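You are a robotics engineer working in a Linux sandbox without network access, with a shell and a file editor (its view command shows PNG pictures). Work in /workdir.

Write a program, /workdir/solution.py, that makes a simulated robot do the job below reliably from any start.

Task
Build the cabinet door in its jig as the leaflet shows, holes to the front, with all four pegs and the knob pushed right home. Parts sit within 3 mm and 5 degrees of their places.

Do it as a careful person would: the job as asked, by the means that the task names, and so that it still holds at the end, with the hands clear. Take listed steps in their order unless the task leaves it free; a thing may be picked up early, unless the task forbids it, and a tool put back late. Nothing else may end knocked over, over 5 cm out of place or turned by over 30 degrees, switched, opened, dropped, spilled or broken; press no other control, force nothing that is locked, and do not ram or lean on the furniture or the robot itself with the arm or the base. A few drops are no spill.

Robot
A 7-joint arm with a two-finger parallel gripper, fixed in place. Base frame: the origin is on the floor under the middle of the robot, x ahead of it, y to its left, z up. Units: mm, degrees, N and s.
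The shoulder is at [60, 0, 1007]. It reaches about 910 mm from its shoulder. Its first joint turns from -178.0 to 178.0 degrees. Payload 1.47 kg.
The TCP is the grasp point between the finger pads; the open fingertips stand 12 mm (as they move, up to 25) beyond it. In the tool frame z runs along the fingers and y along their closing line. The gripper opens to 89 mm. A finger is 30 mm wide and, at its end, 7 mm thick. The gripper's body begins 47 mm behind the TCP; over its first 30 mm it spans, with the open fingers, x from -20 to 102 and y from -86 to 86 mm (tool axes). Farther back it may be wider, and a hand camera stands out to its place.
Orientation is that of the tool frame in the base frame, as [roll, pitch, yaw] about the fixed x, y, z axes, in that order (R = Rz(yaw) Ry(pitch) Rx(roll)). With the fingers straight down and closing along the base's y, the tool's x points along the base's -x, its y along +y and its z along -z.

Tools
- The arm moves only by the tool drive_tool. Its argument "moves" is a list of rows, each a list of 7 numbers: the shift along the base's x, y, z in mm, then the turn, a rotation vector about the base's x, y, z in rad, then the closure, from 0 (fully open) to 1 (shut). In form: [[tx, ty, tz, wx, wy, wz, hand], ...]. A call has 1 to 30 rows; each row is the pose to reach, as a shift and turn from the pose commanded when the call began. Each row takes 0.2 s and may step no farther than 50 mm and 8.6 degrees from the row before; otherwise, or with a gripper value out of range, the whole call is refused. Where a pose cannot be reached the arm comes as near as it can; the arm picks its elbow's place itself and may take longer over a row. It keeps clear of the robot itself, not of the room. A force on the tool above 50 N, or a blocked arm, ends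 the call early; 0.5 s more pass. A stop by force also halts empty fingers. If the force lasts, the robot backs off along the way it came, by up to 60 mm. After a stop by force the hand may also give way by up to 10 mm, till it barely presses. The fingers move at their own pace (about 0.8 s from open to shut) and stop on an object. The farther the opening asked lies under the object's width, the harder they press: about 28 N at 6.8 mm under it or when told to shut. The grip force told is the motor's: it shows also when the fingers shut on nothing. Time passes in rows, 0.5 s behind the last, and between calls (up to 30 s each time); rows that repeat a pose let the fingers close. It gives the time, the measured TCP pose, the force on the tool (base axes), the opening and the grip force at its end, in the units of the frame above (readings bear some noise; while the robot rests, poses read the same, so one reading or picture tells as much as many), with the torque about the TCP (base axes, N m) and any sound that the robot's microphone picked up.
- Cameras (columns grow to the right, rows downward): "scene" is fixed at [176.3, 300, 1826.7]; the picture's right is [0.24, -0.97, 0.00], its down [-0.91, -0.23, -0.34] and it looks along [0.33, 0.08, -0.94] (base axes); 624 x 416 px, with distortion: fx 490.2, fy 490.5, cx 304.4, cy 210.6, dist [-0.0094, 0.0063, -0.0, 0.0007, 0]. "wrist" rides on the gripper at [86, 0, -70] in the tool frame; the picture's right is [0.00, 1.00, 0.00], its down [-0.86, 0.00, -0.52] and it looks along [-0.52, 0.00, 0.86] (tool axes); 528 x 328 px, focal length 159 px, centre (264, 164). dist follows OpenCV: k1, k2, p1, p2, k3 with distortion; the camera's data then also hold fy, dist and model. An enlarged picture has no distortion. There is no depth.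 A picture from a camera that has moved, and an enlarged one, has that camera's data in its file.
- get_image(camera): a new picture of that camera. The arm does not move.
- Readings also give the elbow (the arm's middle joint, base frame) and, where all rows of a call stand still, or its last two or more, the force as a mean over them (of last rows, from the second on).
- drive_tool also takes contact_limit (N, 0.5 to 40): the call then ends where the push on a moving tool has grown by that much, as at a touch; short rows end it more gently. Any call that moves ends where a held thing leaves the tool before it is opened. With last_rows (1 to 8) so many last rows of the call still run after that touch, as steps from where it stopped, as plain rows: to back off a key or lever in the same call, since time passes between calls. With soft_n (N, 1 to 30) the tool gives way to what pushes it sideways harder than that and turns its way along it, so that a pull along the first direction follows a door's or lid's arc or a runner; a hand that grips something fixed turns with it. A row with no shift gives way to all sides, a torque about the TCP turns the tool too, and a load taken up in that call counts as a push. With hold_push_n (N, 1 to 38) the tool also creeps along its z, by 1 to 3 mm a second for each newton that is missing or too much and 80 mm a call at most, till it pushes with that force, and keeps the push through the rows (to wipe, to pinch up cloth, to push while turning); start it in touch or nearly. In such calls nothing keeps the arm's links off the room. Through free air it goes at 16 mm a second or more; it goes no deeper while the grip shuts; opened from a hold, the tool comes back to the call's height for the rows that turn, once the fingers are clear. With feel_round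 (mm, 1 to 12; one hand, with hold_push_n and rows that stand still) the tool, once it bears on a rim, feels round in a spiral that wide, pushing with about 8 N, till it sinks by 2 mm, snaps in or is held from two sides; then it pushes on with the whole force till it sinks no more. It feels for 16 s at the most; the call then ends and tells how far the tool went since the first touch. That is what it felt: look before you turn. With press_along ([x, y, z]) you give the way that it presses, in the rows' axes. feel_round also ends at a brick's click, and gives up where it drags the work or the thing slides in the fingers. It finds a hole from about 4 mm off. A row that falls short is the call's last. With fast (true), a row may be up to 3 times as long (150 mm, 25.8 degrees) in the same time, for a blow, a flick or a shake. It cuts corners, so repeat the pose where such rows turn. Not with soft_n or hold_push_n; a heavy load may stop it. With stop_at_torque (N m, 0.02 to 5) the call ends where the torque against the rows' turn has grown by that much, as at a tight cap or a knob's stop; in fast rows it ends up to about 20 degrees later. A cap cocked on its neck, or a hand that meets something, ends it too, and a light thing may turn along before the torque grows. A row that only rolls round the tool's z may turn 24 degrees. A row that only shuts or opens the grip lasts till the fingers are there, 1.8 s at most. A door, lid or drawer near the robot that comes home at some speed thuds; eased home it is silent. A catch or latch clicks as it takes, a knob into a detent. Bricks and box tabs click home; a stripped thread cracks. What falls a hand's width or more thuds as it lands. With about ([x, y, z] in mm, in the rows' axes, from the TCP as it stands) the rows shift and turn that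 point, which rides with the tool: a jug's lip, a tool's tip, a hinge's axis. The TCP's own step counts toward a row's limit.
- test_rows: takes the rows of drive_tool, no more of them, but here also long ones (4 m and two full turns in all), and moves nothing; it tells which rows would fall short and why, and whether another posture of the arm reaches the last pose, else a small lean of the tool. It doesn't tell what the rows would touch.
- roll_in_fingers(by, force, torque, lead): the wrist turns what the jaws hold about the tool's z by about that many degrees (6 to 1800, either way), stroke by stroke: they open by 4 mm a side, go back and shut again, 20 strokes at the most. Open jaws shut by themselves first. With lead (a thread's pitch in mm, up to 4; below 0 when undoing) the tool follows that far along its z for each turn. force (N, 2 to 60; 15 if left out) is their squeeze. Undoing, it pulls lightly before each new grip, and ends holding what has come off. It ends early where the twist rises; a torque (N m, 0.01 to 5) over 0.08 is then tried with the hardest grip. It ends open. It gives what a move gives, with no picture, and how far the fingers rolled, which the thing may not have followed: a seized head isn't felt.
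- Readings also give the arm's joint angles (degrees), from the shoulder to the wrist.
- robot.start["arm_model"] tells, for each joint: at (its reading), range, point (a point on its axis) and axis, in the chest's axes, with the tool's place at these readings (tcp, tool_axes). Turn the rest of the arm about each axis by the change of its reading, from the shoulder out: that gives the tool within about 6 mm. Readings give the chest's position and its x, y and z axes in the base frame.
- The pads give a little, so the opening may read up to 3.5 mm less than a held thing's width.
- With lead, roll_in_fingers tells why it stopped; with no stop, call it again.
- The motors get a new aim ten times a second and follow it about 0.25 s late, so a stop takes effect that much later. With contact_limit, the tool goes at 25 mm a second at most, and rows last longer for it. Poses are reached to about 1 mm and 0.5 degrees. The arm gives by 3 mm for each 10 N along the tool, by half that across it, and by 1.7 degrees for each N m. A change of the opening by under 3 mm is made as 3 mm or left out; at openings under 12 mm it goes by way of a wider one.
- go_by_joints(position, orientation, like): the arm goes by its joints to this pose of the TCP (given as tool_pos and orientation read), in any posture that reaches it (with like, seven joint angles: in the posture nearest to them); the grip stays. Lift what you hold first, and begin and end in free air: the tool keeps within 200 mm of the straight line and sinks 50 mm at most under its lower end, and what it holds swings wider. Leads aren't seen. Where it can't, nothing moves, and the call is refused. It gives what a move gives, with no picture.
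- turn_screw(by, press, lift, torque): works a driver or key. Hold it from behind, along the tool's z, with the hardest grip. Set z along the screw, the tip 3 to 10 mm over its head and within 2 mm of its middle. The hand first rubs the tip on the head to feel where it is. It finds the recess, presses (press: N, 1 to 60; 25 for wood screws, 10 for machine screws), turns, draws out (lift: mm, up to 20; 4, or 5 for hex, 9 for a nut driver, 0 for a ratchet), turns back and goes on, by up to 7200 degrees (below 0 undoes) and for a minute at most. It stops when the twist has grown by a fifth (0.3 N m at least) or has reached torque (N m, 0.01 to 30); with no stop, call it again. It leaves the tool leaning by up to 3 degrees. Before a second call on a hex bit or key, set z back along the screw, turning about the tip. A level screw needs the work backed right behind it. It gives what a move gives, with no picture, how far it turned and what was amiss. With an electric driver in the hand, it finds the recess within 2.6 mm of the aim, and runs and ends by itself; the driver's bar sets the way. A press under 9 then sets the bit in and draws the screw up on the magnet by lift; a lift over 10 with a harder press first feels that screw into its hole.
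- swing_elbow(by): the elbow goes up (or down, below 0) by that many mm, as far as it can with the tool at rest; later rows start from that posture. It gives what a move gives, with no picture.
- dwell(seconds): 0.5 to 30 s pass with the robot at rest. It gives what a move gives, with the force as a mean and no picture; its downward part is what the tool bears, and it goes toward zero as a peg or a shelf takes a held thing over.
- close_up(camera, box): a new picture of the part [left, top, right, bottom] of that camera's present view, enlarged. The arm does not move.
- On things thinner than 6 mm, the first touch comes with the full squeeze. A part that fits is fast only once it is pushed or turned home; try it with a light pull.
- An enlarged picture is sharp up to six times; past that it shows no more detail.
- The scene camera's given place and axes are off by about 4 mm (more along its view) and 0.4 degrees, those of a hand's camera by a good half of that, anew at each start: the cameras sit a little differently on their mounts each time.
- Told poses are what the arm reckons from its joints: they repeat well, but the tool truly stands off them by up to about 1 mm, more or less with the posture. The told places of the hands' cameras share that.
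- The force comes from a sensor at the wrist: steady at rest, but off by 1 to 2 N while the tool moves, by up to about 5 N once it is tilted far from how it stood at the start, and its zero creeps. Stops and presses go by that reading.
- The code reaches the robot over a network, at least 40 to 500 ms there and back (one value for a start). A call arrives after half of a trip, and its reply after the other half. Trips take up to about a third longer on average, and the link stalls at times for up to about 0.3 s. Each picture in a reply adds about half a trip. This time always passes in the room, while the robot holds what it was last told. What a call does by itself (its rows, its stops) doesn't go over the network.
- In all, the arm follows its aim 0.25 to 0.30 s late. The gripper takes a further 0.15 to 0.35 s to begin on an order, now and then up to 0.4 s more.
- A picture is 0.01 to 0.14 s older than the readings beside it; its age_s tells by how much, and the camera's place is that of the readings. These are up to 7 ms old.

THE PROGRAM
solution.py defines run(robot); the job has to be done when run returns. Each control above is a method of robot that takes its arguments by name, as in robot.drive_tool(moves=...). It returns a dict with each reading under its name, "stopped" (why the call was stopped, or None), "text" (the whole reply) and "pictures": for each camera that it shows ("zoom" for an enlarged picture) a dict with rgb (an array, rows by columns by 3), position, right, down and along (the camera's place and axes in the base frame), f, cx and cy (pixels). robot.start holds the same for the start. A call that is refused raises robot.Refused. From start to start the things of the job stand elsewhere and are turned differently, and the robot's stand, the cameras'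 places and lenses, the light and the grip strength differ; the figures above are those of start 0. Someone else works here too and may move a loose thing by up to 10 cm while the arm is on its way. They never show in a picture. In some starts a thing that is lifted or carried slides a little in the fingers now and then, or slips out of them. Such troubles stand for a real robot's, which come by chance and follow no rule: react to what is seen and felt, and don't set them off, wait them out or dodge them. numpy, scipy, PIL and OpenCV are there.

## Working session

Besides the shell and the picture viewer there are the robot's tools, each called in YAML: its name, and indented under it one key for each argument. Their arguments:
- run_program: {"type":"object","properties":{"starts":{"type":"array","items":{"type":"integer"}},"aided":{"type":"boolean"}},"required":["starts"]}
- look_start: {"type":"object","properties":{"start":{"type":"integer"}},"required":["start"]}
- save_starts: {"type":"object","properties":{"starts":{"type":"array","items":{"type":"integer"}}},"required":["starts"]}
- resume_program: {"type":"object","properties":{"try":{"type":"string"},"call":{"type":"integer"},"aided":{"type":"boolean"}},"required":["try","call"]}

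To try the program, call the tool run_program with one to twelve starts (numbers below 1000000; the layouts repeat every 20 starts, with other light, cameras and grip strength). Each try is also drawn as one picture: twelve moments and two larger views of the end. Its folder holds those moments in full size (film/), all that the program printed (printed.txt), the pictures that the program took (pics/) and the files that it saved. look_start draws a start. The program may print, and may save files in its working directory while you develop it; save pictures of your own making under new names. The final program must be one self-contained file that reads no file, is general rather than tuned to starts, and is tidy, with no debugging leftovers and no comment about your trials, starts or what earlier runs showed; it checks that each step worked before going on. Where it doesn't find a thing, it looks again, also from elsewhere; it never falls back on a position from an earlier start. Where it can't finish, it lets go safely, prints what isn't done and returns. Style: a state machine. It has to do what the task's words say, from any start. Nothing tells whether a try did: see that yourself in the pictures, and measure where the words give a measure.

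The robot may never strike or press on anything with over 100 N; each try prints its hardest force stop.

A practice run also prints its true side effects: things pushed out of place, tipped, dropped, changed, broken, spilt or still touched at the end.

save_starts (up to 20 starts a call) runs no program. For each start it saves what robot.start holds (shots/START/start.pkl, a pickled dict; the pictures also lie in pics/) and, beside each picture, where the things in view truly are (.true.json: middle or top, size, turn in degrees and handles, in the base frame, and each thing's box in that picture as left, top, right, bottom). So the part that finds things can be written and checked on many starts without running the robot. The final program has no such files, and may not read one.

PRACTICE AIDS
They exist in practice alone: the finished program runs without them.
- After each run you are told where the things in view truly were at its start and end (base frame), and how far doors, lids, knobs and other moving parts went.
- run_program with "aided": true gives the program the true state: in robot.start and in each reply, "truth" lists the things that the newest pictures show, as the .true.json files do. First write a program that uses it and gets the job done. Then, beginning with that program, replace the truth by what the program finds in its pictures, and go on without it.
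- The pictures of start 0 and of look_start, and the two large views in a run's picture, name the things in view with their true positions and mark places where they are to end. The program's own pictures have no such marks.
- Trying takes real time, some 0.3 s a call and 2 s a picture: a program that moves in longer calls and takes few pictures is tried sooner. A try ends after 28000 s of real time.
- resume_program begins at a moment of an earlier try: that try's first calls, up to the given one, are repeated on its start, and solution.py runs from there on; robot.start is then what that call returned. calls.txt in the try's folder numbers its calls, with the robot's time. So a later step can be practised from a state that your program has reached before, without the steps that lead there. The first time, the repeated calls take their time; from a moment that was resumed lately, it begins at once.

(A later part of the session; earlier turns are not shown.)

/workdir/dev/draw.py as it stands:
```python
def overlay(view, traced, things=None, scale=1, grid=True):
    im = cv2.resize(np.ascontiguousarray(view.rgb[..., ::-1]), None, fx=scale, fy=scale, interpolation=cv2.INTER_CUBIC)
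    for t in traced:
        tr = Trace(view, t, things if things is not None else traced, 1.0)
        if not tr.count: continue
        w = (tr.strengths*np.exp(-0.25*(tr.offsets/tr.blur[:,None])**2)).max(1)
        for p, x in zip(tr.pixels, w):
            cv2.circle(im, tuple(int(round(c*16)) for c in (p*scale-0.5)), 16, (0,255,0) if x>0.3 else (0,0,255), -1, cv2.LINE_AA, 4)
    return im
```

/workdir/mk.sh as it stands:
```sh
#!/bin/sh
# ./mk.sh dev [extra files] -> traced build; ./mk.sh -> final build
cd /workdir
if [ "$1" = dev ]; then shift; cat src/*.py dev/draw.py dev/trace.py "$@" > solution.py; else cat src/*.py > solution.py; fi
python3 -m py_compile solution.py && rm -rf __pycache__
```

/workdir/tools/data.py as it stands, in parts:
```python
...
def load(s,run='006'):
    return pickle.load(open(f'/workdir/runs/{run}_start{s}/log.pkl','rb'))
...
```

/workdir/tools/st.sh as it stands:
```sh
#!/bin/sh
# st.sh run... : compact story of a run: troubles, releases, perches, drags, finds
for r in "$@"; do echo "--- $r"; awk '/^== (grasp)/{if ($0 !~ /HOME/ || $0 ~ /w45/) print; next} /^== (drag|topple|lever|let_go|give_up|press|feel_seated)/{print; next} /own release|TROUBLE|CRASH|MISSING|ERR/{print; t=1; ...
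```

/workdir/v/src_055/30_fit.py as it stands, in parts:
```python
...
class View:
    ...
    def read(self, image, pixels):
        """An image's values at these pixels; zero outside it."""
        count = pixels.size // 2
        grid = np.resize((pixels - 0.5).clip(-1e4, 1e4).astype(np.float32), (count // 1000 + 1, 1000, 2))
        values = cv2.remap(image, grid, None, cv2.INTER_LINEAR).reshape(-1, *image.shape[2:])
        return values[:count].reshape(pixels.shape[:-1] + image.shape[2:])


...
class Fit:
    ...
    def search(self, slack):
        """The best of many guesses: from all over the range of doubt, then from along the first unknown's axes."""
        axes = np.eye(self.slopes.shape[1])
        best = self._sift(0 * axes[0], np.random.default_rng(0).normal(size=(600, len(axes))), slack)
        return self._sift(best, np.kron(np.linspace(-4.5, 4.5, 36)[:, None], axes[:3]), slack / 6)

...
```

View /workdir/runs/055_start427/film.png

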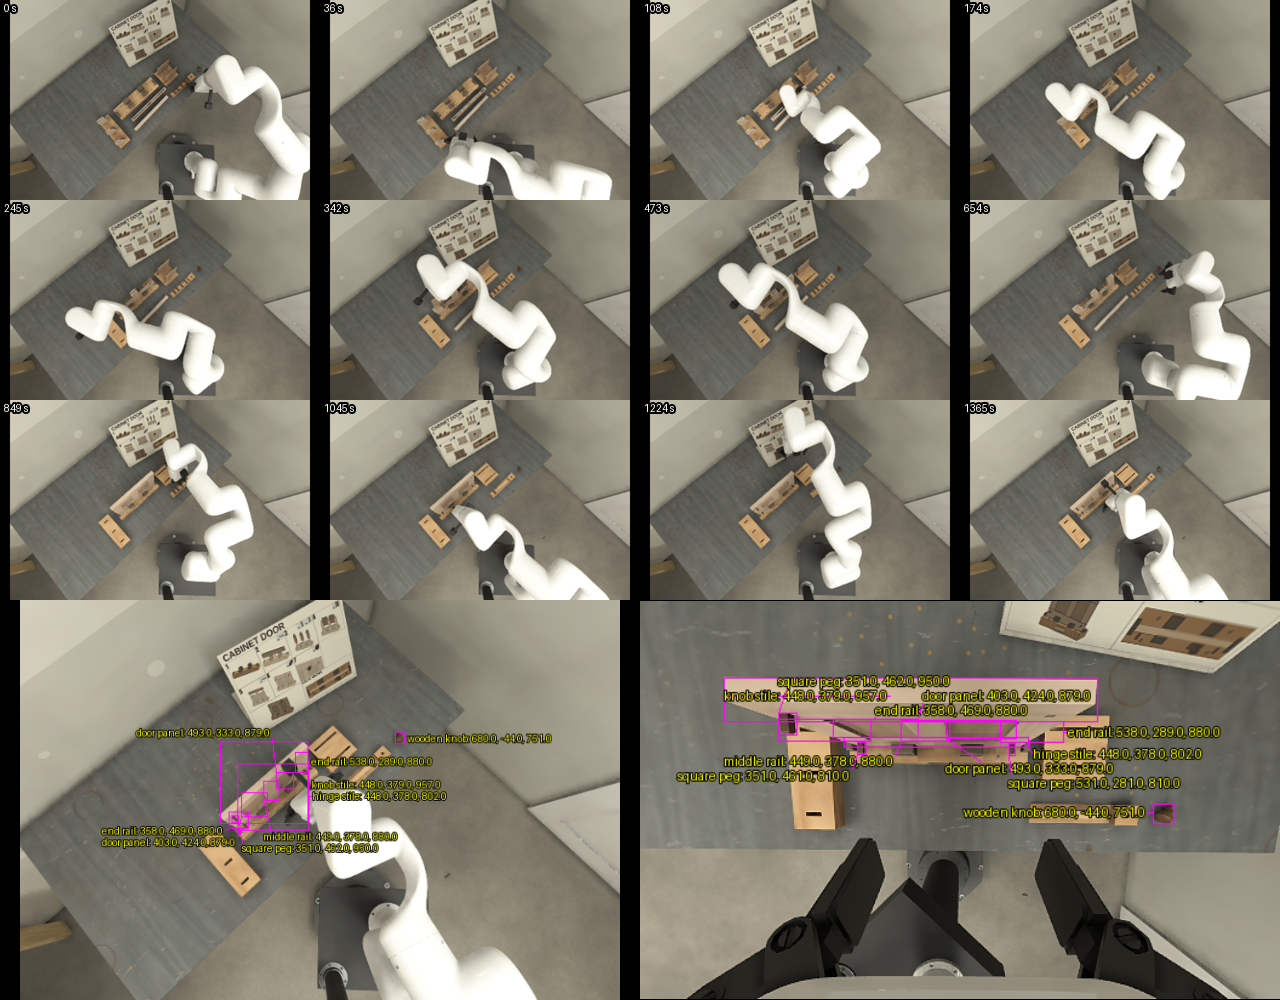

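```bash
cd /workdir && ./mk.sh dev && ls runs/055_start427/pics | wc -l
```

```text
476
```

run_program:
  starts: [427,429,432,434]
  aided: true

```text
start 427: the program ran to its end; ended at 811 s after 416 calls; force stops 0; side effects: none; picture: runs/056_start427/film.png
truly, at the start (base frame, mm): hinge stile middle [414.0, 295.0, 762.0], turned -43.0 degrees; knob stile middle [356.0, 277.0, 762.0], turned -42.0 degrees; end rail middle [177.0, 453.0, 829.0], turned -45.0 degrees; middle rail middle [233.0, 509.0, 829.0], turned -45.0 degrees; end rail middle [290.0, 566.0, 829.0], turned 135.0 degrees; door panel middle [601.0, 163.0, 808.0], turned -45.0 degrees; door panel middle [650.0, 212.0, 808.0], turned -45.0 degrees; square peg middle [501.0, 129.0, 766.0], turned -41.0 degrees; square peg middle [521.0, 108.0, 766.0], turned -41.0 degrees; square peg middle [548.0, 81.0, 766.0], turned -45.0 degrees; square peg middle [576.0, 53.0, 766.0], turned -45.0 degrees; wooden knob middle [680.0, -44.0, 751.0], turned 29.0 degrees
truly, at the end (base frame, mm): hinge stile middle [448.0, 378.0, 802.0], turned -45.0 degrees; knob stile middle [448.0, 379.0, 957.0], turned -45.0 degrees; end rail middle [358.0, 469.0, 880.0], turned -45.0 degrees; middle rail middle [448.0, 379.0, 880.0], turned -45.0 degrees; end rail middle [538.0, 289.0, 880.0], turned 135.0 degrees; door panel middle [403.0, 423.0, 879.0], turned -45.0 degrees; door panel middle [493.0, 333.0, 879.0], turned -45.0 degrees; square peg middle [531.0, 282.0, 950.0], turned -45.0 degrees; square peg middle [350.0, 462.0, 950.0], turned -44.0 degrees; square peg middle [531.0, 281.0, 810.0], turned -45.0 degrees; square peg middle [351.0, 461.0, 810.0], turned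 135.0 degrees; wooden knob middle [485.0, 317.0, 961.0], turned 135.0 degrees
The door is built.

start 429: the program ran to its end; ended at 712 s after 447 calls; force stops 0; side effects: none; picture: runs/056_start429/film.png
truly, at the start (base frame, mm): hinge stile middle [388.0, 302.0, 762.0], turned -46.0 degrees; knob stile middle [394.0, 234.0, 762.0], turned -45.0 degrees; end rail middle [212.0, 417.0, 829.0], turned -45.0 degrees; middle rail middle [269.0, 474.0, 829.0], turned -45.0 degrees; end rail middle [325.0, 530.0, 829.0], turned 135.0 degrees; door panel middle [636.0, 127.0, 808.0], turned -45.0 degrees; door panel middle [686.0, 177.0, 808.0], turned -45.0 degrees; square peg middle [525.0, 110.0, 766.0], turned -67.0 degrees; square peg middle [559.0, 65.0, 766.0], turned -48.0 degrees; square peg middle [591.0, 39.0, 766.0], turned -41.0 degrees; square peg middle [612.0, 18.0, 766.0], turned -45.0 degrees; wooden knob middle [688.0, -80.0, 751.0], turned 138.0 degrees
truly, at the end (base frame, mm): hinge stile middle [484.0, 343.0, 802.0], turned -45.0 degrees; knob stile middle [484.0, 343.0, 957.0], turned -45.0 degrees; end rail middle [393.0, 434.0, 880.0], turned -45.0 degrees; middle rail middle [484.0, 343.0, 880.0], turned -45.0 degrees; end rail middle [574.0, 253.0, 880.0], turned 135.0 degrees; door panel middle [439.0, 387.0, 879.0], turned -45.0 degrees; door panel middle [529.0, 297.0, 879.0], turned -45.0 degrees; square peg middle [386.0, 426.0, 950.0], turned 135.0 degrees; square peg middle [386.0, 426.0, 810.0], turned -44.0 degrees; square peg middle [567.0, 245.0, 950.0], turned 135.0 degrees; square peg middle [567.0, 245.0, 810.0], turned -45.0 degrees; wooden knob middle [521.0, 281.0, 961.0], turned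 135.0 degrees
look_around: the racks were not found
The door is built.

start 432: the program ran to its end; ended at 700 s after 408 calls; force stops 0; side effects: none; picture: runs/056_start432/film.png
truly, at the start (base frame, mm): hinge stile middle [531.0, 331.0, 762.0], turned -41.0 degrees; knob stile middle [463.0, 247.0, 762.0], turned -48.0 degrees; end rail middle [318.0, 453.0, 829.0], turned -45.0 degrees; middle rail middle [375.0, 509.0, 829.0], turned -45.0 degrees; end rail middle [431.0, 566.0, 829.0], turned 135.0 degrees; door panel middle [742.0, 163.0, 808.0], turned -45.0 degrees; door panel middle [792.0, 212.0, 808.0], turned -45.0 degrees; square peg middle [630.0, 138.0, 766.0], turned -48.0 degrees; square peg middle [661.0, 110.0, 766.0], turned -45.0 degrees; square peg middle [692.0, 77.0, 766.0], turned -51.0 degrees; square peg middle [720.0, 53.0, 766.0], turned -44.0 degrees; wooden knob middle [818.0, -41.0, 751.0], turned 37.0 degrees
truly, at the end (base frame, mm): hinge stile middle [590.0, 378.0, 802.0], turned -45.0 degrees; knob stile middle [590.0, 378.0, 957.0], turned -45.0 degrees; end rail middle [500.0, 469.0, 880.0], turned -45.0 degrees; middle rail middle [590.0, 378.0, 880.0], turned -45.0 degrees; end rail middle [680.0, 288.0, 880.0], turned 135.0 degrees; door panel middle [545.0, 423.0, 879.0], turned -45.0 degrees; door panel middle [635.0, 333.0, 879.0], turned -45.0 degrees; square peg middle [492.0, 461.0, 810.0], turned -45.0 degrees; square peg middle [673.0, 281.0, 810.0], turned -45.0 degrees; square peg middle [492.0, 461.0, 950.0], turned -44.0 degrees; square peg middle [674.0, 280.0, 950.0], turned -45.0 degrees; wooden knob middle [627.0, 316.0, 961.0], turned -46.0 degrees
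The door is built.

start 434: the program ran to its end; ended at 1151 s after 594 calls; force stops 0; side effects: none; picture: runs/056_start434/film.png
truly, at the start (base frame, mm): hinge stile middle [522.0, 332.0, 762.0], turned -40.0 degrees; knob stile middle [491.0, 266.0, 762.0], turned -42.0 degrees; end rail middle [318.0, 453.0, 829.0], turned -45.0 degrees; middle rail middle [375.0, 509.0, 829.0], turned -45.0 degrees; end rail middle [431.0, 566.0, 829.0], turned 135.0 degrees; door panel middle [742.0, 163.0, 808.0], turned -45.0 degrees; door panel middle [792.0, 212.0, 808.0], turned -45.0 degrees; square peg middle [633.0, 138.0, 766.0], turned -45.0 degrees; square peg middle [649.0, 116.0, 766.0], turned -45.0 degrees; square peg middle [689.0, 81.0, 766.0], turned -45.0 degrees; square peg middle [708.0, 61.0, 766.0], turned -45.0 degrees; wooden knob middle [788.0, -9.0, 751.0], turned 180.0 degrees
truly, at the end (base frame, mm): hinge stile middle [590.0, 378.0, 802.0], turned -45.0 degrees; knob stile middle [590.0, 378.0, 957.0], turned -45.0 degrees; end rail middle [500.0, 468.0, 880.0], turned -45.0 degrees; middle rail middle [590.0, 378.0, 880.0], turned -45.0 degrees; end rail middle [681.0, 288.0, 880.0], turned 135.0 degrees; door panel middle [544.0, 424.0, 879.0], turned -45.0 degrees; door panel middle [634.0, 334.0, 879.0], turned -45.0 degrees; square peg middle [673.0, 280.0, 810.0], turned -45.0 degrees; square peg middle [492.0, 461.0, 810.0], turned -45.0 degrees; square peg middle [674.0, 280.0, 950.0], turned -45.0 degrees; square peg middle [492.0, 461.0, 950.0], turned -45.0 degrees; wooden knob middle [627.0, 316.0, 961.0], turned 135.0 degrees
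carry: the part has left the fingers
carry: the stile is upside down in the fingers
grasp: the fingers met something
fit: the left panel has slid too far in the fingers
The door is built.
```

```bash
cd /workdir; W=150 sh tools/st.sh 056_start434 056_start429 | head -40; ls runs/055_start427/pics | sed -n '1,4p;470,476p'; cat runs/055_start427/pics/$(ls runs/055_start427/pics | grep json | sed -n 5p)
```

```text
--- 056_start434
!! TROUBLE the part has left the fingers
 found END_RAIL 0.35 [-245. -140. 90. -0. -0. 1.] err [-0.1 -0.6 0.8]
 found HINGE_STILE 0.57 [1. -86. 10. 3. -125. -126.] err [-0.2 0.2 0.9]
 found KNOB 0.33 [414. -134. 11. -3. -23. 161.] err [-0.4 -0.8 -0.1]
== grasp hinge stile cpu 85 grip w45 c29 gap 61 [-0. 0. -1.] perch
 TRUE hinge stile [0.9 -85.7 10.] y3 t180
!! TROUBLE the stile is upside down in the fingers
 TRUE hinge stile [-1.3 30.9 216.] y0 t102
 found END_RAIL 0.35 [-245. -140. 90. -0. 0. 1.] err [-0.2 -0.6 0.7]
 found HINGE_STILE 0.57 [0. -79. 10. 0. 127. 128.] err [0.5 -0.6 0.8]
 found KNOB 0.32 [414. -134. 11. -3. -23. 161.] err [-0.3 -0.9 -0.]
 M010 confirm True 95/ 79 HINGE_STILE at [-0.5 -78.9 11.7] d [-1.3 -0. 1.5] [-0.2 0.1 -0.] ERR [-0. -0.3 2.7]
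== grasp hinge stile cpu 149 grip w45 c60 gap 50 [0.31 -0. -0.95] perch
!! TROUBLE the fingers met something
== let_go hinge stile cpu 149 
 M011 stock 11  MISSING ['KNOB']
 found END_RAIL 0.36 [-245. -140. 90. -0. -0. 1.] err [-0.1 -0.6 0.8]
 found HINGE_STILE 0.55 [0. -79. 10. 0. 127. 128.] err [0.5 -0.5 0.9]
== grasp hinge stile cpu 191 grip w45 c55 gap 50 [-0. 0. -1.] perch
 TRUE hinge stile [0.2 -79.4 10.] y-180 t180
!! TROUBLE the left panel has slid too far in the fingers
 TRUE door panel [-62. -49.7 264.] y0 t90
 M036 confirm True 54/ 38 34/ 27/ 14 0/ 16 0/ 11 49/ 38 0/ 11 16/ 13 PANEL at [259.6 25.1 70.6] d [-0.5 0. 1.2] [-0.1 0.2 0.2] ERR [-0.8 -0.4 2.6]
 TRUE door panel [260.3 22.7 68.] y0 t93
 found KNOB 0.32 [414. -134. 11. 18. -26. 162.] err [-0.3 -0.9 -0.1]
== grasp knob cpu 258 grip w28 c20 gap 33 [0.43 -0.18 -0.89] perch
--- 056_start429
!! TROUBLE the racks were not found
== let_go hinge stile cpu 14 
 TRUE leaflet [395.9 299.9 133.] y-14 t0
 found END_RAIL 0.41 [-245. 20. 90. -0. -180. 0.] err [-1.1 0.3 1.4]
 found END_RAIL 0.34 [-245. -140. 89. -0. 0. 0.] err [-0.2 0.1 0.3]
 found MIDDLE_RAIL 0.37 [-245. -60. 90. -0. 0. -0.] err [-0.7 -0.5 0.9]
 found PANEL 0.40 [261. 25. 69. 0. 0. -0.] ERR [-0.4 2.5 1.1]
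 found PANEL 0.35 [260. -45. 69. -0. 0. -0.] ERR [-0. 3.2 1.2]
 found KNOB_STILE 0.63 [13. -142. 22. -0. -0. 0.] err [0.1 0.5 0.1]
 found HINGE_STILE 0.56 [-39. -97. 22. -0. -0. -1.] err [0.3 0.7 0.4]
 found PEG 0.44 [321. -140. 26. 1. 2. -0.] ERR [0.6 2.7 -0.2]
 found KNOB 0.37 [444. -155. 11. -14. -4. 32.] ERR [1. 4.1 -0.2]
000_scene.json
000_scene.png
000_wrist.json
000_wrist.png
747_zoom.png
748_zoom.json
748_zoom.png
749_zoom.json
749_zoom.png
750_zoom.json
750_zoom.png
{"position": [532.6, 292.1, 1010.1], "right": [0.7052, -0.709, 0.0005], "down": [-0.7051, -0.7012, 0.1062], "along": [-0.0749, -0.0752, -0.9944], "f": 521.4, "cx": 364.0, "cy": 236.1, "age_s": 0.048}
```

```bash
cd /workdir && python3 - <<'E'
import json,glob,numpy as np
L=[l.split() for l in open('runs/055_start427/calls.txt')]
js=sorted(glob.glob('runs/055_start427/pics/*_zoom.json'))
print(len(js), sum(l[3]=='close_up' for l in L), sorted(set(l[3] for l in L)))
c=np.cos(np.radians(-45)); s=np.sin(np.radians(-45))
def J(p): d=np.array(p)-[448.5,378.6,740]; return np.array([d[0]*c+d[1]*s,-d[0]*s+d[1]*c,d[2]]).round()
k=0; out=[]
for l in L:
    if l[3]=='close_up':
        j=json.load(open(js[k])); p=J(j['position']); out.append('%s t%s %s %s'%(l[0],l[1],js[k][-13:-10],'scene' if p[2]>900 else p)); k+=1
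    else: out.append('%s t%s'%(l[0],l[1]))
print(' | '.join(out[440:600]))
E
```

```text
236 236 ['close_up', 'drive_tool', 'swing_elbow']
441 t854.1 | 442 t857.4 | 443 t859.6 | 444 t860.7 | 445 t862.5 | 446 t864.8 | 447 t866.2 | 448 t867.6 | 449 t868.9 | 450 t872.4 | 451 t875.9 | 452 t879.7 | 453 t881.1 | 454 t881.9 503 scene | 455 t882.5 504 [-127. -214.  113.] | 456 t885.8 | 457 t886.5 506 scene | 458 t887.2 507 [-128. -165.  113.] | 459 t888.7 | 460 t890.4 | 461 t891.5 | 462 t892.7 | 463 t893.9 | 464 t895.6 | 465 t898.7 | 466 t899.5 516 scene | 467 t900.2 517 [-128. -225.  113.] | 468 t903.9 | 469 t904.6 519 scene | 470 t905.2 520 [-128. -166.  113.] | 471 t906.7 | 472 t908.6 | 473 t909.8 | 474 t911.0 | 475 t912.2 | 476 t913.5 | 477 t914.9 | 478 t916.3 | 479 t917.4 | 480 t918.6 | 481 t919.8 | 482 t921.0 | 483 t922.2 | 484 t923.4 | 485 t925.0 | 486 t926.5 | 487 t928.5 | 488 t929.3 538 [-128. -168.  168.] | 489 t933.3 | 490 t934.0 540 scene | 491 t934.7 541 [ -58. -168.  169.] | 492 t937.7 | 493 t942.3 | 494 t946.7 | 495 t951.1 | 496 t953.3 | 497 t954.0 548 [ 319. -298.  125.] | 498 t955.8 | 499 t959.2 | 500 t961.1 | 501 t962.3 | 502 t963.8 | 503 t966.2 | 504 t967.5 | 505 t968.8 | 506 t971.0 | 507 t972.3 | 508 t973.0 559 scene | 509 t973.7 560 [ 128. -215.  114.] | 510 t977.0 | 511 t977.7 562 scene | 512 t978.5 563 [ 127. -165.  114.] | 513 t980.1 | 514 t981.8 | 515 t983.0 | 516 t984.2 | 517 t985.4 | 518 t986.5 | 519 t987.7 | 520 t988.9 | 521 t990.2 | 522 t991.4 | 523 t992.9 | 524 t994.1 | 525 t995.2 | 526 t996.4 | 527 t997.6 | 528 t998.8 | 529 t1000.4 | 530 t1001.9 | 531 t1004.1 | 532 t1004.8 584 [ 127. -169.  168.] | 533 t1008.8 | 534 t1009.5 586 scene | 535 t1010.2 587 [  57. -169.  168.] | 536 t1013.3 | 537 t1014.1 589 [ 253. -297.  125.] | 538 t1015.8 | 539 t1019.2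 | 540 t1021.2 | 541 t1022.4 | 542 t1024.0 | 543 t1026.4 | 544 t1027.6 | 545 t1029.3 | 546 t1034.1 | 547 t1038.5 | 548 t1040.7 | 549 t1042.5 | 550 t1045.5 | 551 t1049.6 | 552 t1051.7 | 553 t1052.4 606 [ 41. -71. 408.] | 554 t1053.1 607 [ 41. -71. 408.] | 555 t1053.8 608 [ 41. -71. 408.] | 556 t1056.9 | 557 t1057.7 610 [  3. 106. 391.] | 558 t1058.3 611 [  3. 106. 391.] | 559 t1064.2 | 560 t1065.0 613 [-199. -296.  291.] | 561 t1065.6 614 [-199. -296.  291.] | 562 t1070.7 | 563 t1075.5 | 564 t1076.3 617 [ 381. -297.  290.] | 565 t1076.9 618 [ 381. -297.  290.] | 566 t1078.1 619 scene | 567 t1078.7 620 scene | 568 t1091.3 | 569 t1093.8 | 570 t1094.5 623 [ 225. -297.  124.] | 571 t1096.1 | 572 t1099.4 | 573 t1101.2 | 574 t1102.3 | 575 t1104.1 | 576 t1106.5 | 577 t1108.0 | 578 t1109.5 | 579 t1114.3 | 580 t1118.7 | 581 t1123.1 | 582 t1124.5 | 583 t1125.2 637 scene | 584 t1125.9 638 [-127. -215.  255.] | 585 t1129.2 | 586 t1129.9 640 scene | 587 t1130.5 641 [-129. -165.  254.] | 588 t1132.1 | 589 t1134.0 | 590 t1135.2 | 591 t1136.4 | 592 t1137.6 | 593 t1138.8 | 594 t1140.0 | 595 t1141.2 | 596 t1142.4 | 597 t1143.6 | 598 t1144.8 | 599 t1145.9 | 600 t1147.3
```

```bash
cd /workdir && cat tools/drops.py | head -40; cat tools/knobs.py | head -40
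```

```text
import glob,re
n=0;carries={}
for f in sorted(glob.glob('runs/0*/log.txt')):
    L=open(f).read().splitlines(); 
    if any('own release' in l for l in L): continue
    st='';k=0;t0=0
    for i,l in enumerate(L):
        if l.startswith('== '): st=' '.join(l.split('cpu')[0].split()[1:])
        if l.startswith('== grasp'): p=st.split()[-1]; carries[p]=carries.get(p,0)+1
        m=re.match(r'   #(\d+) t(\d+).*-> \[([^\]]*)\]',l)
        if m and 'left the tool' in l: print(f.split('/')[1],st,m.group(3).split())
    n+=1
print(n,carries)
import re,glob,numpy as np
tot=0
for f in sorted(glob.glob('runs/0*/log.txt')):
    if f<'runs/019': continue
    L=open(f).read().split('\n'); st=''
    if any(l.startswith('== grasp knob cpu') for l in L): tot+=1
    for i,l in enumerate(L):
        if l.startswith('== '): st=l
        if ('TROUBLE the part has left' in l or 'own release' in l) and ' knob cpu' in st:
            pos=[re.search(r'-> \[([^\]]*)\]',x).group(1) for x in L[max(0,i-8):i] if '-> [' in x][-2:]
            tr=[re.sub(' +',' ',x.split('knob')[1]) for x in L[i-4:i+30] if 'TRUE wooden knob' in x]
            print(f[5:17],'OWN' if 'own' in l else '',st.split()[1],[np.array(p.split(),float).round().astype(int).tolist() for p in pos],'|'.join(tr[:4]))
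print(tot)
```

```bash
cd /workdir && cat > tools/pegs.py <<'E'
import re,glob,numpy as np
tot=0
for f in sorted(glob.glob('runs/0*/log.txt')):
    if f<'runs/016': continue
    L=open(f).read().split('\n'); st=''
    tot+=sum(l.startswith('== grasp') and ' peg cpu' in l for l in L)
    for i,l in enumerate(L):
        if l.startswith('== '): st=l
        if ('TROUBLE the part has left' in l or '** own release' in l) and ' peg cpu' in st:
            pos=[re.search(r'-> \[([^\]]*)\]',x).group(1) for x in L[max(0,i-14):i] if '-> [' in x][-2:]
            tr=[re.sub(' +',' ',x.split('peg')[1].split(']')[0]) for x in L[i-3:i+30] if 'TRUE square peg' in x]
            tr=[t for t in tr if float(t.split()[-1])<24 or 30<float(t.split()[-1])<60]
            print(f[5:17],'OWN' if 'own' in l else '',' '.join(st.split()[1:4]),[np.array(p.split(),float).round().astype(int).tolist() for p in pos],'|'.join(tr[:2]))
print(tot)
E
python3 tools/pegs.py; python3 tools/drops.py | tail -1
```

```text
018_start10/ OWN grasp lower left [[207, -158, 167], [49, -128, 127]]  [ 38.8 -89.9 6.1| [ 39.8 -90.9 4.1
018_start10/ OWN grasp upper left [[223, -162, 80], [223, -162, 105]]  [267.9 -94.5 4.1
018_start11/ OWN grasp lower left [[113, -88, 124], [-77, -91, 137]]  [-88.5 -83.6 3.9| [-88.5 -83.6 3.9
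018_start11/ OWN grasp upper left [[-47, -90, 195], [-116, -111, 222]]  [-109.8 -61. 3.9| [-109.1 -61.7 3.9
018_start13/ OWN grasp lower left [[192, -166, 77], [133, -131, 111]]  [ 117. -158. 4.9| [ 322. -192. 4.9
018_start13/ OWN grasp upper left [[68, -92, 158], [-91, -98, 212]]  [-171.5 -71.6 4.9
018_start15/ OWN grasp lower left [[320, -166, 78], [197, -114, 109]]  [276.1 -81.6 3. 
018_start15/ OWN grasp upper left [[-12, -87, 188], [-122, -107, 225]]  [-154.9 -258.4 -109. | [-410.4 -410. -737. 
018_start16/ OWN grasp lower left [[192, -169, 76], [175, -159, 103]]  [ 194.2 -144.5 59.9| [ 161.7 -130.3 2.9
018_start16/ OWN grasp upper left [[225, -167, 76], [182, -142, 116]]  [ 165.2 -163.5 2.9| [ 335.6 -215.3 -737.1
018_start5/l OWN grasp lower left [[275, -170, 79], [193, -121, 139]]  [ 269.3 -100.5 4.6
018_start5/l OWN grasp upper left [[244, -168, 77], [94, -90, 152]]  [173.2 -94.1 4.6
018_start7/l OWN grasp lower left [[225, -122, 114], [112, -89, 111]]  [114.8 -68.3 4.7
018_start7/l OWN grasp upper left [[122, -91, 152], [-48, -88, 201]]  [-185.7 -97.8 4.7| [-186.4 -97.1 4.7
018_start9/l OWN grasp lower left [[249, -168, 77], [234, -160, 127]]  [ 189.3 -192.9 3.9
018_start9/l OWN grasp upper left [[165, -91, 150], [13, -77, 191]]  [ 43.3 -98.7 6.9| [ 44.7 -97.2 3.9
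026_start100  carry upper left [[-20, -126, 184], [-90, -114, 211]]  [ -28.1 -149.9 6. | [ -30.9 -147.1 4. 
028_start141  carry lower left [[178, -151, 265], [21, -128, 184]]  [ 73.1 -125.1 12. | [ 76.6 -127.2 4. 
028_start141  carry upper right [[77, -127, 86], [111, -131, 89]]  [ 89.3 -131.5 4. | [ 90. -130.8 4. 
028_start150  carry upper left [[255, -120, 95], [158, -115, 128]]  [ 113.6 -138.5 4. 
034_start260 OWN check upper left [[-129, -48, 282], [-59, -48, 283]] 
034_start260 OWN check upper right [[128, -49, 281], [58, -49, 281]] 
034_start263 OWN check upper left [[-126, -46, 281], [-57, -46, 281]] 
034_start263 OWN check upper right [[128, -47, 282], [58, -47, 283]] 
034_start265 OWN check upper left [[-129, -46, 282], [-59, -46, 282]] 
034_start265 OWN check upper right [[126, -46, 282], [56, -47, 282]] 
034_start270 OWN check upper left [[-128, -47, 284], [-58, -47, 283]] 
034_start270 OWN check upper right [[128, -46, 280], [58, -47, 279]] 
034_start271 OWN check upper left [[-128, -46, 283], [-58, -45, 282]] 
034_start271 OWN check upper right [[127, -48, 285], [57, -47, 285]] 
034_start279 OWN check upper left [[-128, -46, 285], [-58, -46, 284]] 
034_start279 OWN check upper right [[128, -47, 283], [57, -47, 284]] 
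037_start300  carry upper right [[280, -120, 97], [127, -110, 227]]  [ 74.3 -76.7 23. | [ 14.9 -112.1 4. 
037_start304  carry upper left [[247, -120, 99], [-86, -109, 214]]  [-143.8 -113.6 4. 
037_start304  grasp upper right [[-143, -113, 26], [-143, -113, 56]]  [-143.1 -112.9 4. | [-143.1 -112.9 4. 
037_start305  carry lower left [[289, -70, 313], [78, -88, 221]]  [ 154.3 -112.4 8. | [ 153.6 -111.7 4. 
038_start315  carry upper left [[2, -109, 201], [-92, -108, 238]]  [ 48.4 -65.3 6. | [ 44.9 -66. 4. 
038_start315  carry upper left [[80, -113, 141], [63, -112, 148]]  [ 15.8 -109.1 4. 
039_start317 OWN grasp upper left [[244, -114, 79], [66, -151, 214]]  [ 7.2 -158.4 4. | [ 7.2 -158.4 4. 
039_start318 OWN grasp upper right [[198, -136, 83], [199, -137, 108]]  [ 192.3 -162.9 16. | [ 181.7 -179.1 4. 
039_start319 OWN grasp upper left [[232, -165, 79], [164, -153, 127]]  [ 102.6 -142.4 4. 
039_start321 OWN grasp upper right [[280, -165, 77], [153, -118, 205]]  [ 43.2 -148.9 4. | [ 43.2 -148.9 4. 
039_start330 OWN grasp lower left [[329, -169, 75], [222, -152, 100]]  [ 277.2 -166.7 10. | [ 277.2 -166.7 9. 
043_start346 OWN fit lower right [[128, -58, 88], [127, -51, 88]]  [134.1 -28.6 44. 
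043_start346 OWN fit upper left [[-129, -61, 232], [-129, -55, 232]]  [-220.6 -332.9 -429. | [ -77.1 -349.4 -690. 
043_start349 OWN fit lower right [[127, -59, 87], [127, -53, 88]]  [118.2 -37.2 44. 
043_start349 OWN fit upper right [[126, -59, 225], [127, -53, 226]]  [ 218.8 -266.2 -104. | [ 286.4 -0.2 -736. 
043_start351 OWN fit lower left [[-126, -59, 87], [-126, -53, 86]]  [-133.1 -32. 44. 
043_start351 OWN fit upper right [[128, -58, 225], [128, -53, 225]]  [ 72.8 -107.3 5. | [ 72.8 -107.3 4. 
043_start352 OWN fit lower left [[-129, -57, 86], [-128, -51, 86]]  [-125.7 -24.2 44. 
043_start352 OWN fit upper left [[-128, -58, 227], [-128, -52, 227]]  [-127.5 -596.3 -583. | [-138.9 -576.5 -596. 
043_start356 OWN fit lower right [[127, -58, 85], [127, -52, 85]]  [137.6 -28. 44. 
043_start356 OWN fit upper left [[-127, -58, 225], [-127, -54, 226]]  [-136.7 -93.5 4. 
047_start396  carry lower left [[80, -114, 108], [6, -113, 118]]  [ -5.5 -75.9 4. 
048_start100  carry lower left [[112, -116, 108], [53, -114, 114]]  [ 5.8 -131.5 4. 
048_start100  carry lower left [[147, -116, 108], [43, -112, 118]]  [ 58.1 -80.4 4. 
048_start100  carry lower left [[281, -120, 96], [141, -115, 110]]  [145. -75.3 4. 
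048_start117  carry upper left [[138, -114, 150], [13, -111, 198]]  [ 73. -138.5 4. 
048_start270  carry upper left [[-5, -110, 184], [-31, -109, 193]]  [ -13.3 -171.7 5. | [ -14.3 -170.7 4. 
049_start116  carry lower left [[81, -114, 100], [3, -112, 104]]  [ -3.3 -91.5 4. 
049_start116  carry lower left [[226, -120, 94], [106, -116, 108]]  [124.7 -89.2 4. 
049_start116  grasp upper right [[124, -90, 26], [125, -90, 61]]  [124. -88.5 4. | [100.7 -94.9 5. 
049_start117  carry upper left [[6, -111, 199], [-98, -109, 240]]  [-14.8 -59.3 4. 
603
164 {'stile': 312, 'rail': 389, 'panel': 263, 'peg': 500, 'knob': 151}
```

```bash
cd /workdir && python3 tools/knobs.py | cut -c1-230; cat tools/kpath.py
```

```text
026_start100  carry [[365, -148, 93], [366, -148, 119]]  [ 372.8 -140.1 67. ] y0 t0| [ 472.6 -147.7 25. ] y168 t178| [ 471.1 -147.7 21. ] y168 t180| [ 471.9 -148.4 56. ] y168 t180
026_start100  carry [[31, -107, 235], [44, -108, 236]]  [ 20. -111.7 210. ] y-39 t52| [-369.8 -454.5 -640. ] y-26 t103| [-561. -746.9 -719. ] y31 t179
026_start116  carry [[429, -120, 90], [381, -121, 93]]  [ 422.3 -142.4 69. ] y-133 t73| [ 372.1 -308.6 -407. ] y177 t96| [ 246.2 -539.1 -729. ] y132 t73
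026_start117  carry [[0, -127, 91], [4, -126, 99]]  [ 0.1 -109.5 71. ] y31 t73| [ 32.6 -238.2 -7. ] y53 t27| [ 156.4 -408.6 -729. ] y-51 t73
028_start141  carry [[100, -118, 105], [101, -116, 60]]  [ 100. -111. 93.] y177 t99| [ 103.4 -168.3 11. ] y-171 t73| [ 103.4 -168.3 47. ] y-171 t73| [ 103.4 -168.3 171. ] y-171 t73
029_start157  fit [[100, -148, 91], [100, -146, 70]]  [ 99.9 -124.2 72. ] y30 t73| [ 50.4 -95.9 11. ] y-71 t73| [ 46.9 -68.3 11. ] y49 t73| [ 46.9 -68.3 11. ] y48 t73
034_start270  carry [[290, -112, 91], [70, -105, 232]]  [290.6 -94.4 80. ] y-2 t90| [ 17.1 -439.8 -430. ] y-12 t142| [ -80. -373.9 -718. ] y98 t146
037_start304  carry [[290, -113, 91], [152, -108, 180]]  [289. -94.7 79. ] y180 t90| [ 216.9 -111.5 14. ] y-177 t87| [ 215.4 -111.5 14. ] y-177 t87| [ 216.1 -110.8 49. ] y-177 t87
038_start313  carry [[283, -103, 93], [286, -106, 93]]  [ 271.1 -107.7 77. ] y-94 t70| [210.3 -94.9 22. ] y-0 t179| [210.3 -94.9 21. ] y-0 t180| [210.3 -94.9 55. ] y-0 t180
039_start322 OWN grasp [[434, -157, 60], [435, -157, 103]]  [ 428.7 -144.8 56. ] y-19 t180| [ 430.1 -144.8 98. ] y-19 t180| [398.8 6.5 12. ] y28 t71| [398.8 6.5 11. ] y27 t73
039_start325 OWN grasp [[451, -151, 61], [257, -127, 160]]  [ 440.1 -158.8 46. ] y-175 t73| [ 245.6 -118.7 145. ] y123 t73| [283. -84. 17.] y-83 t99| [307.8 -97.4 11. ] y-52 t73
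047_start382  carry [[97, -110, 232], [97, -110, 69]]  [ 103.4 -110.3 214. ] y81 t99| [ 48.2 -110.3 14. ] y95 t87| [ 55.3 -110.3 11. ] y109 t73| [ 55.3 -110.3 11. ] y108 t73
047_start394  carry [[94, -123, 86], [70, -105, 233]]  [ 95.8 -109.5 71. ] y156 t73| [ 53.3 -214.2 25. ] y166 t100| [ 231.5 -386.7 -718. ] y124 t135| [ 214.5 -389.6 -720. ] y120 t180
048_start141  carry [[100, -118, 105], [101, -117, 105]]  [ 99.2 -110.2 94. ] y175 t99| [ 89.2 -209.2 21. ] y155 t179| [ 88.5 -208.5 20. ] y155 t180| [ 88.5 -208.5 20. ] y154 t180
048_start304  carry [[291, -115, 89], [70, -107, 231]]  [290.4 -94.5 79. ] y180 t90| [ 31.2 -371.4 -187. ] y174 t72| [-107.1 -185.9 -729. ] y-176 t73
048_start382  carry [[106, -110, 87], [81, -105, 189]]  [ 91.4 -109.6 71. ] y106 t73| [ -4. -91.8 11. ] y57 t73| [ 25.6 -151.2 11. ] y139 t73| [ 25.6 -151.2 11. ] y140 t73
117
# kpath.py L..: dry run of the knob step; prints the knob's place and head direction after each call
import sys
A=sys.argv[1:]; sys.argv=sys.argv[:1]; __name__='x'
exec(open('/workdir/tools/fake.py').read())
for s in map(int,A):
    b=Dry(s); bench=b.bench; J=bench.jig.pose; t=time.time()
    for st in b.steps[:11]:
        part=bench.stock(st.kind)[0]; bench.loose.remove(part); part.pose=J@st.seat; st.part=part; st.done=True
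    b.stand_at(shift(60,-50,280)@downward(0,25)); path=[]; note=b.arm._note
    def n(reply):
        note(reply)
        if b.arm.held:
            p=inv(J)@b.arm.held.pose; h=-p[:3,1]
            e='%d,%d,%d:%s'%(*(p[:3,3]/10).round(),'up' if h[2]>.8 else 'dn' if h[2]<-.8 else '%.0f'%heading(h))
            if not (abs(p[0,3]-70)<3 and p[1,3]>-60) and e not in path[-1:]: path.append(e)
    b.arm._note=n; b.find_jig=b.choose; b.run()
    print(s,'%.0fs'%(time.time()-t),'|'.join(o[4:] for o in b.out),' '.join(path),flush=True)
```

```bash
cd /workdir && ./mk.sh && cmp solution.py v/solution_055.py && echo same
```

```text
same
```

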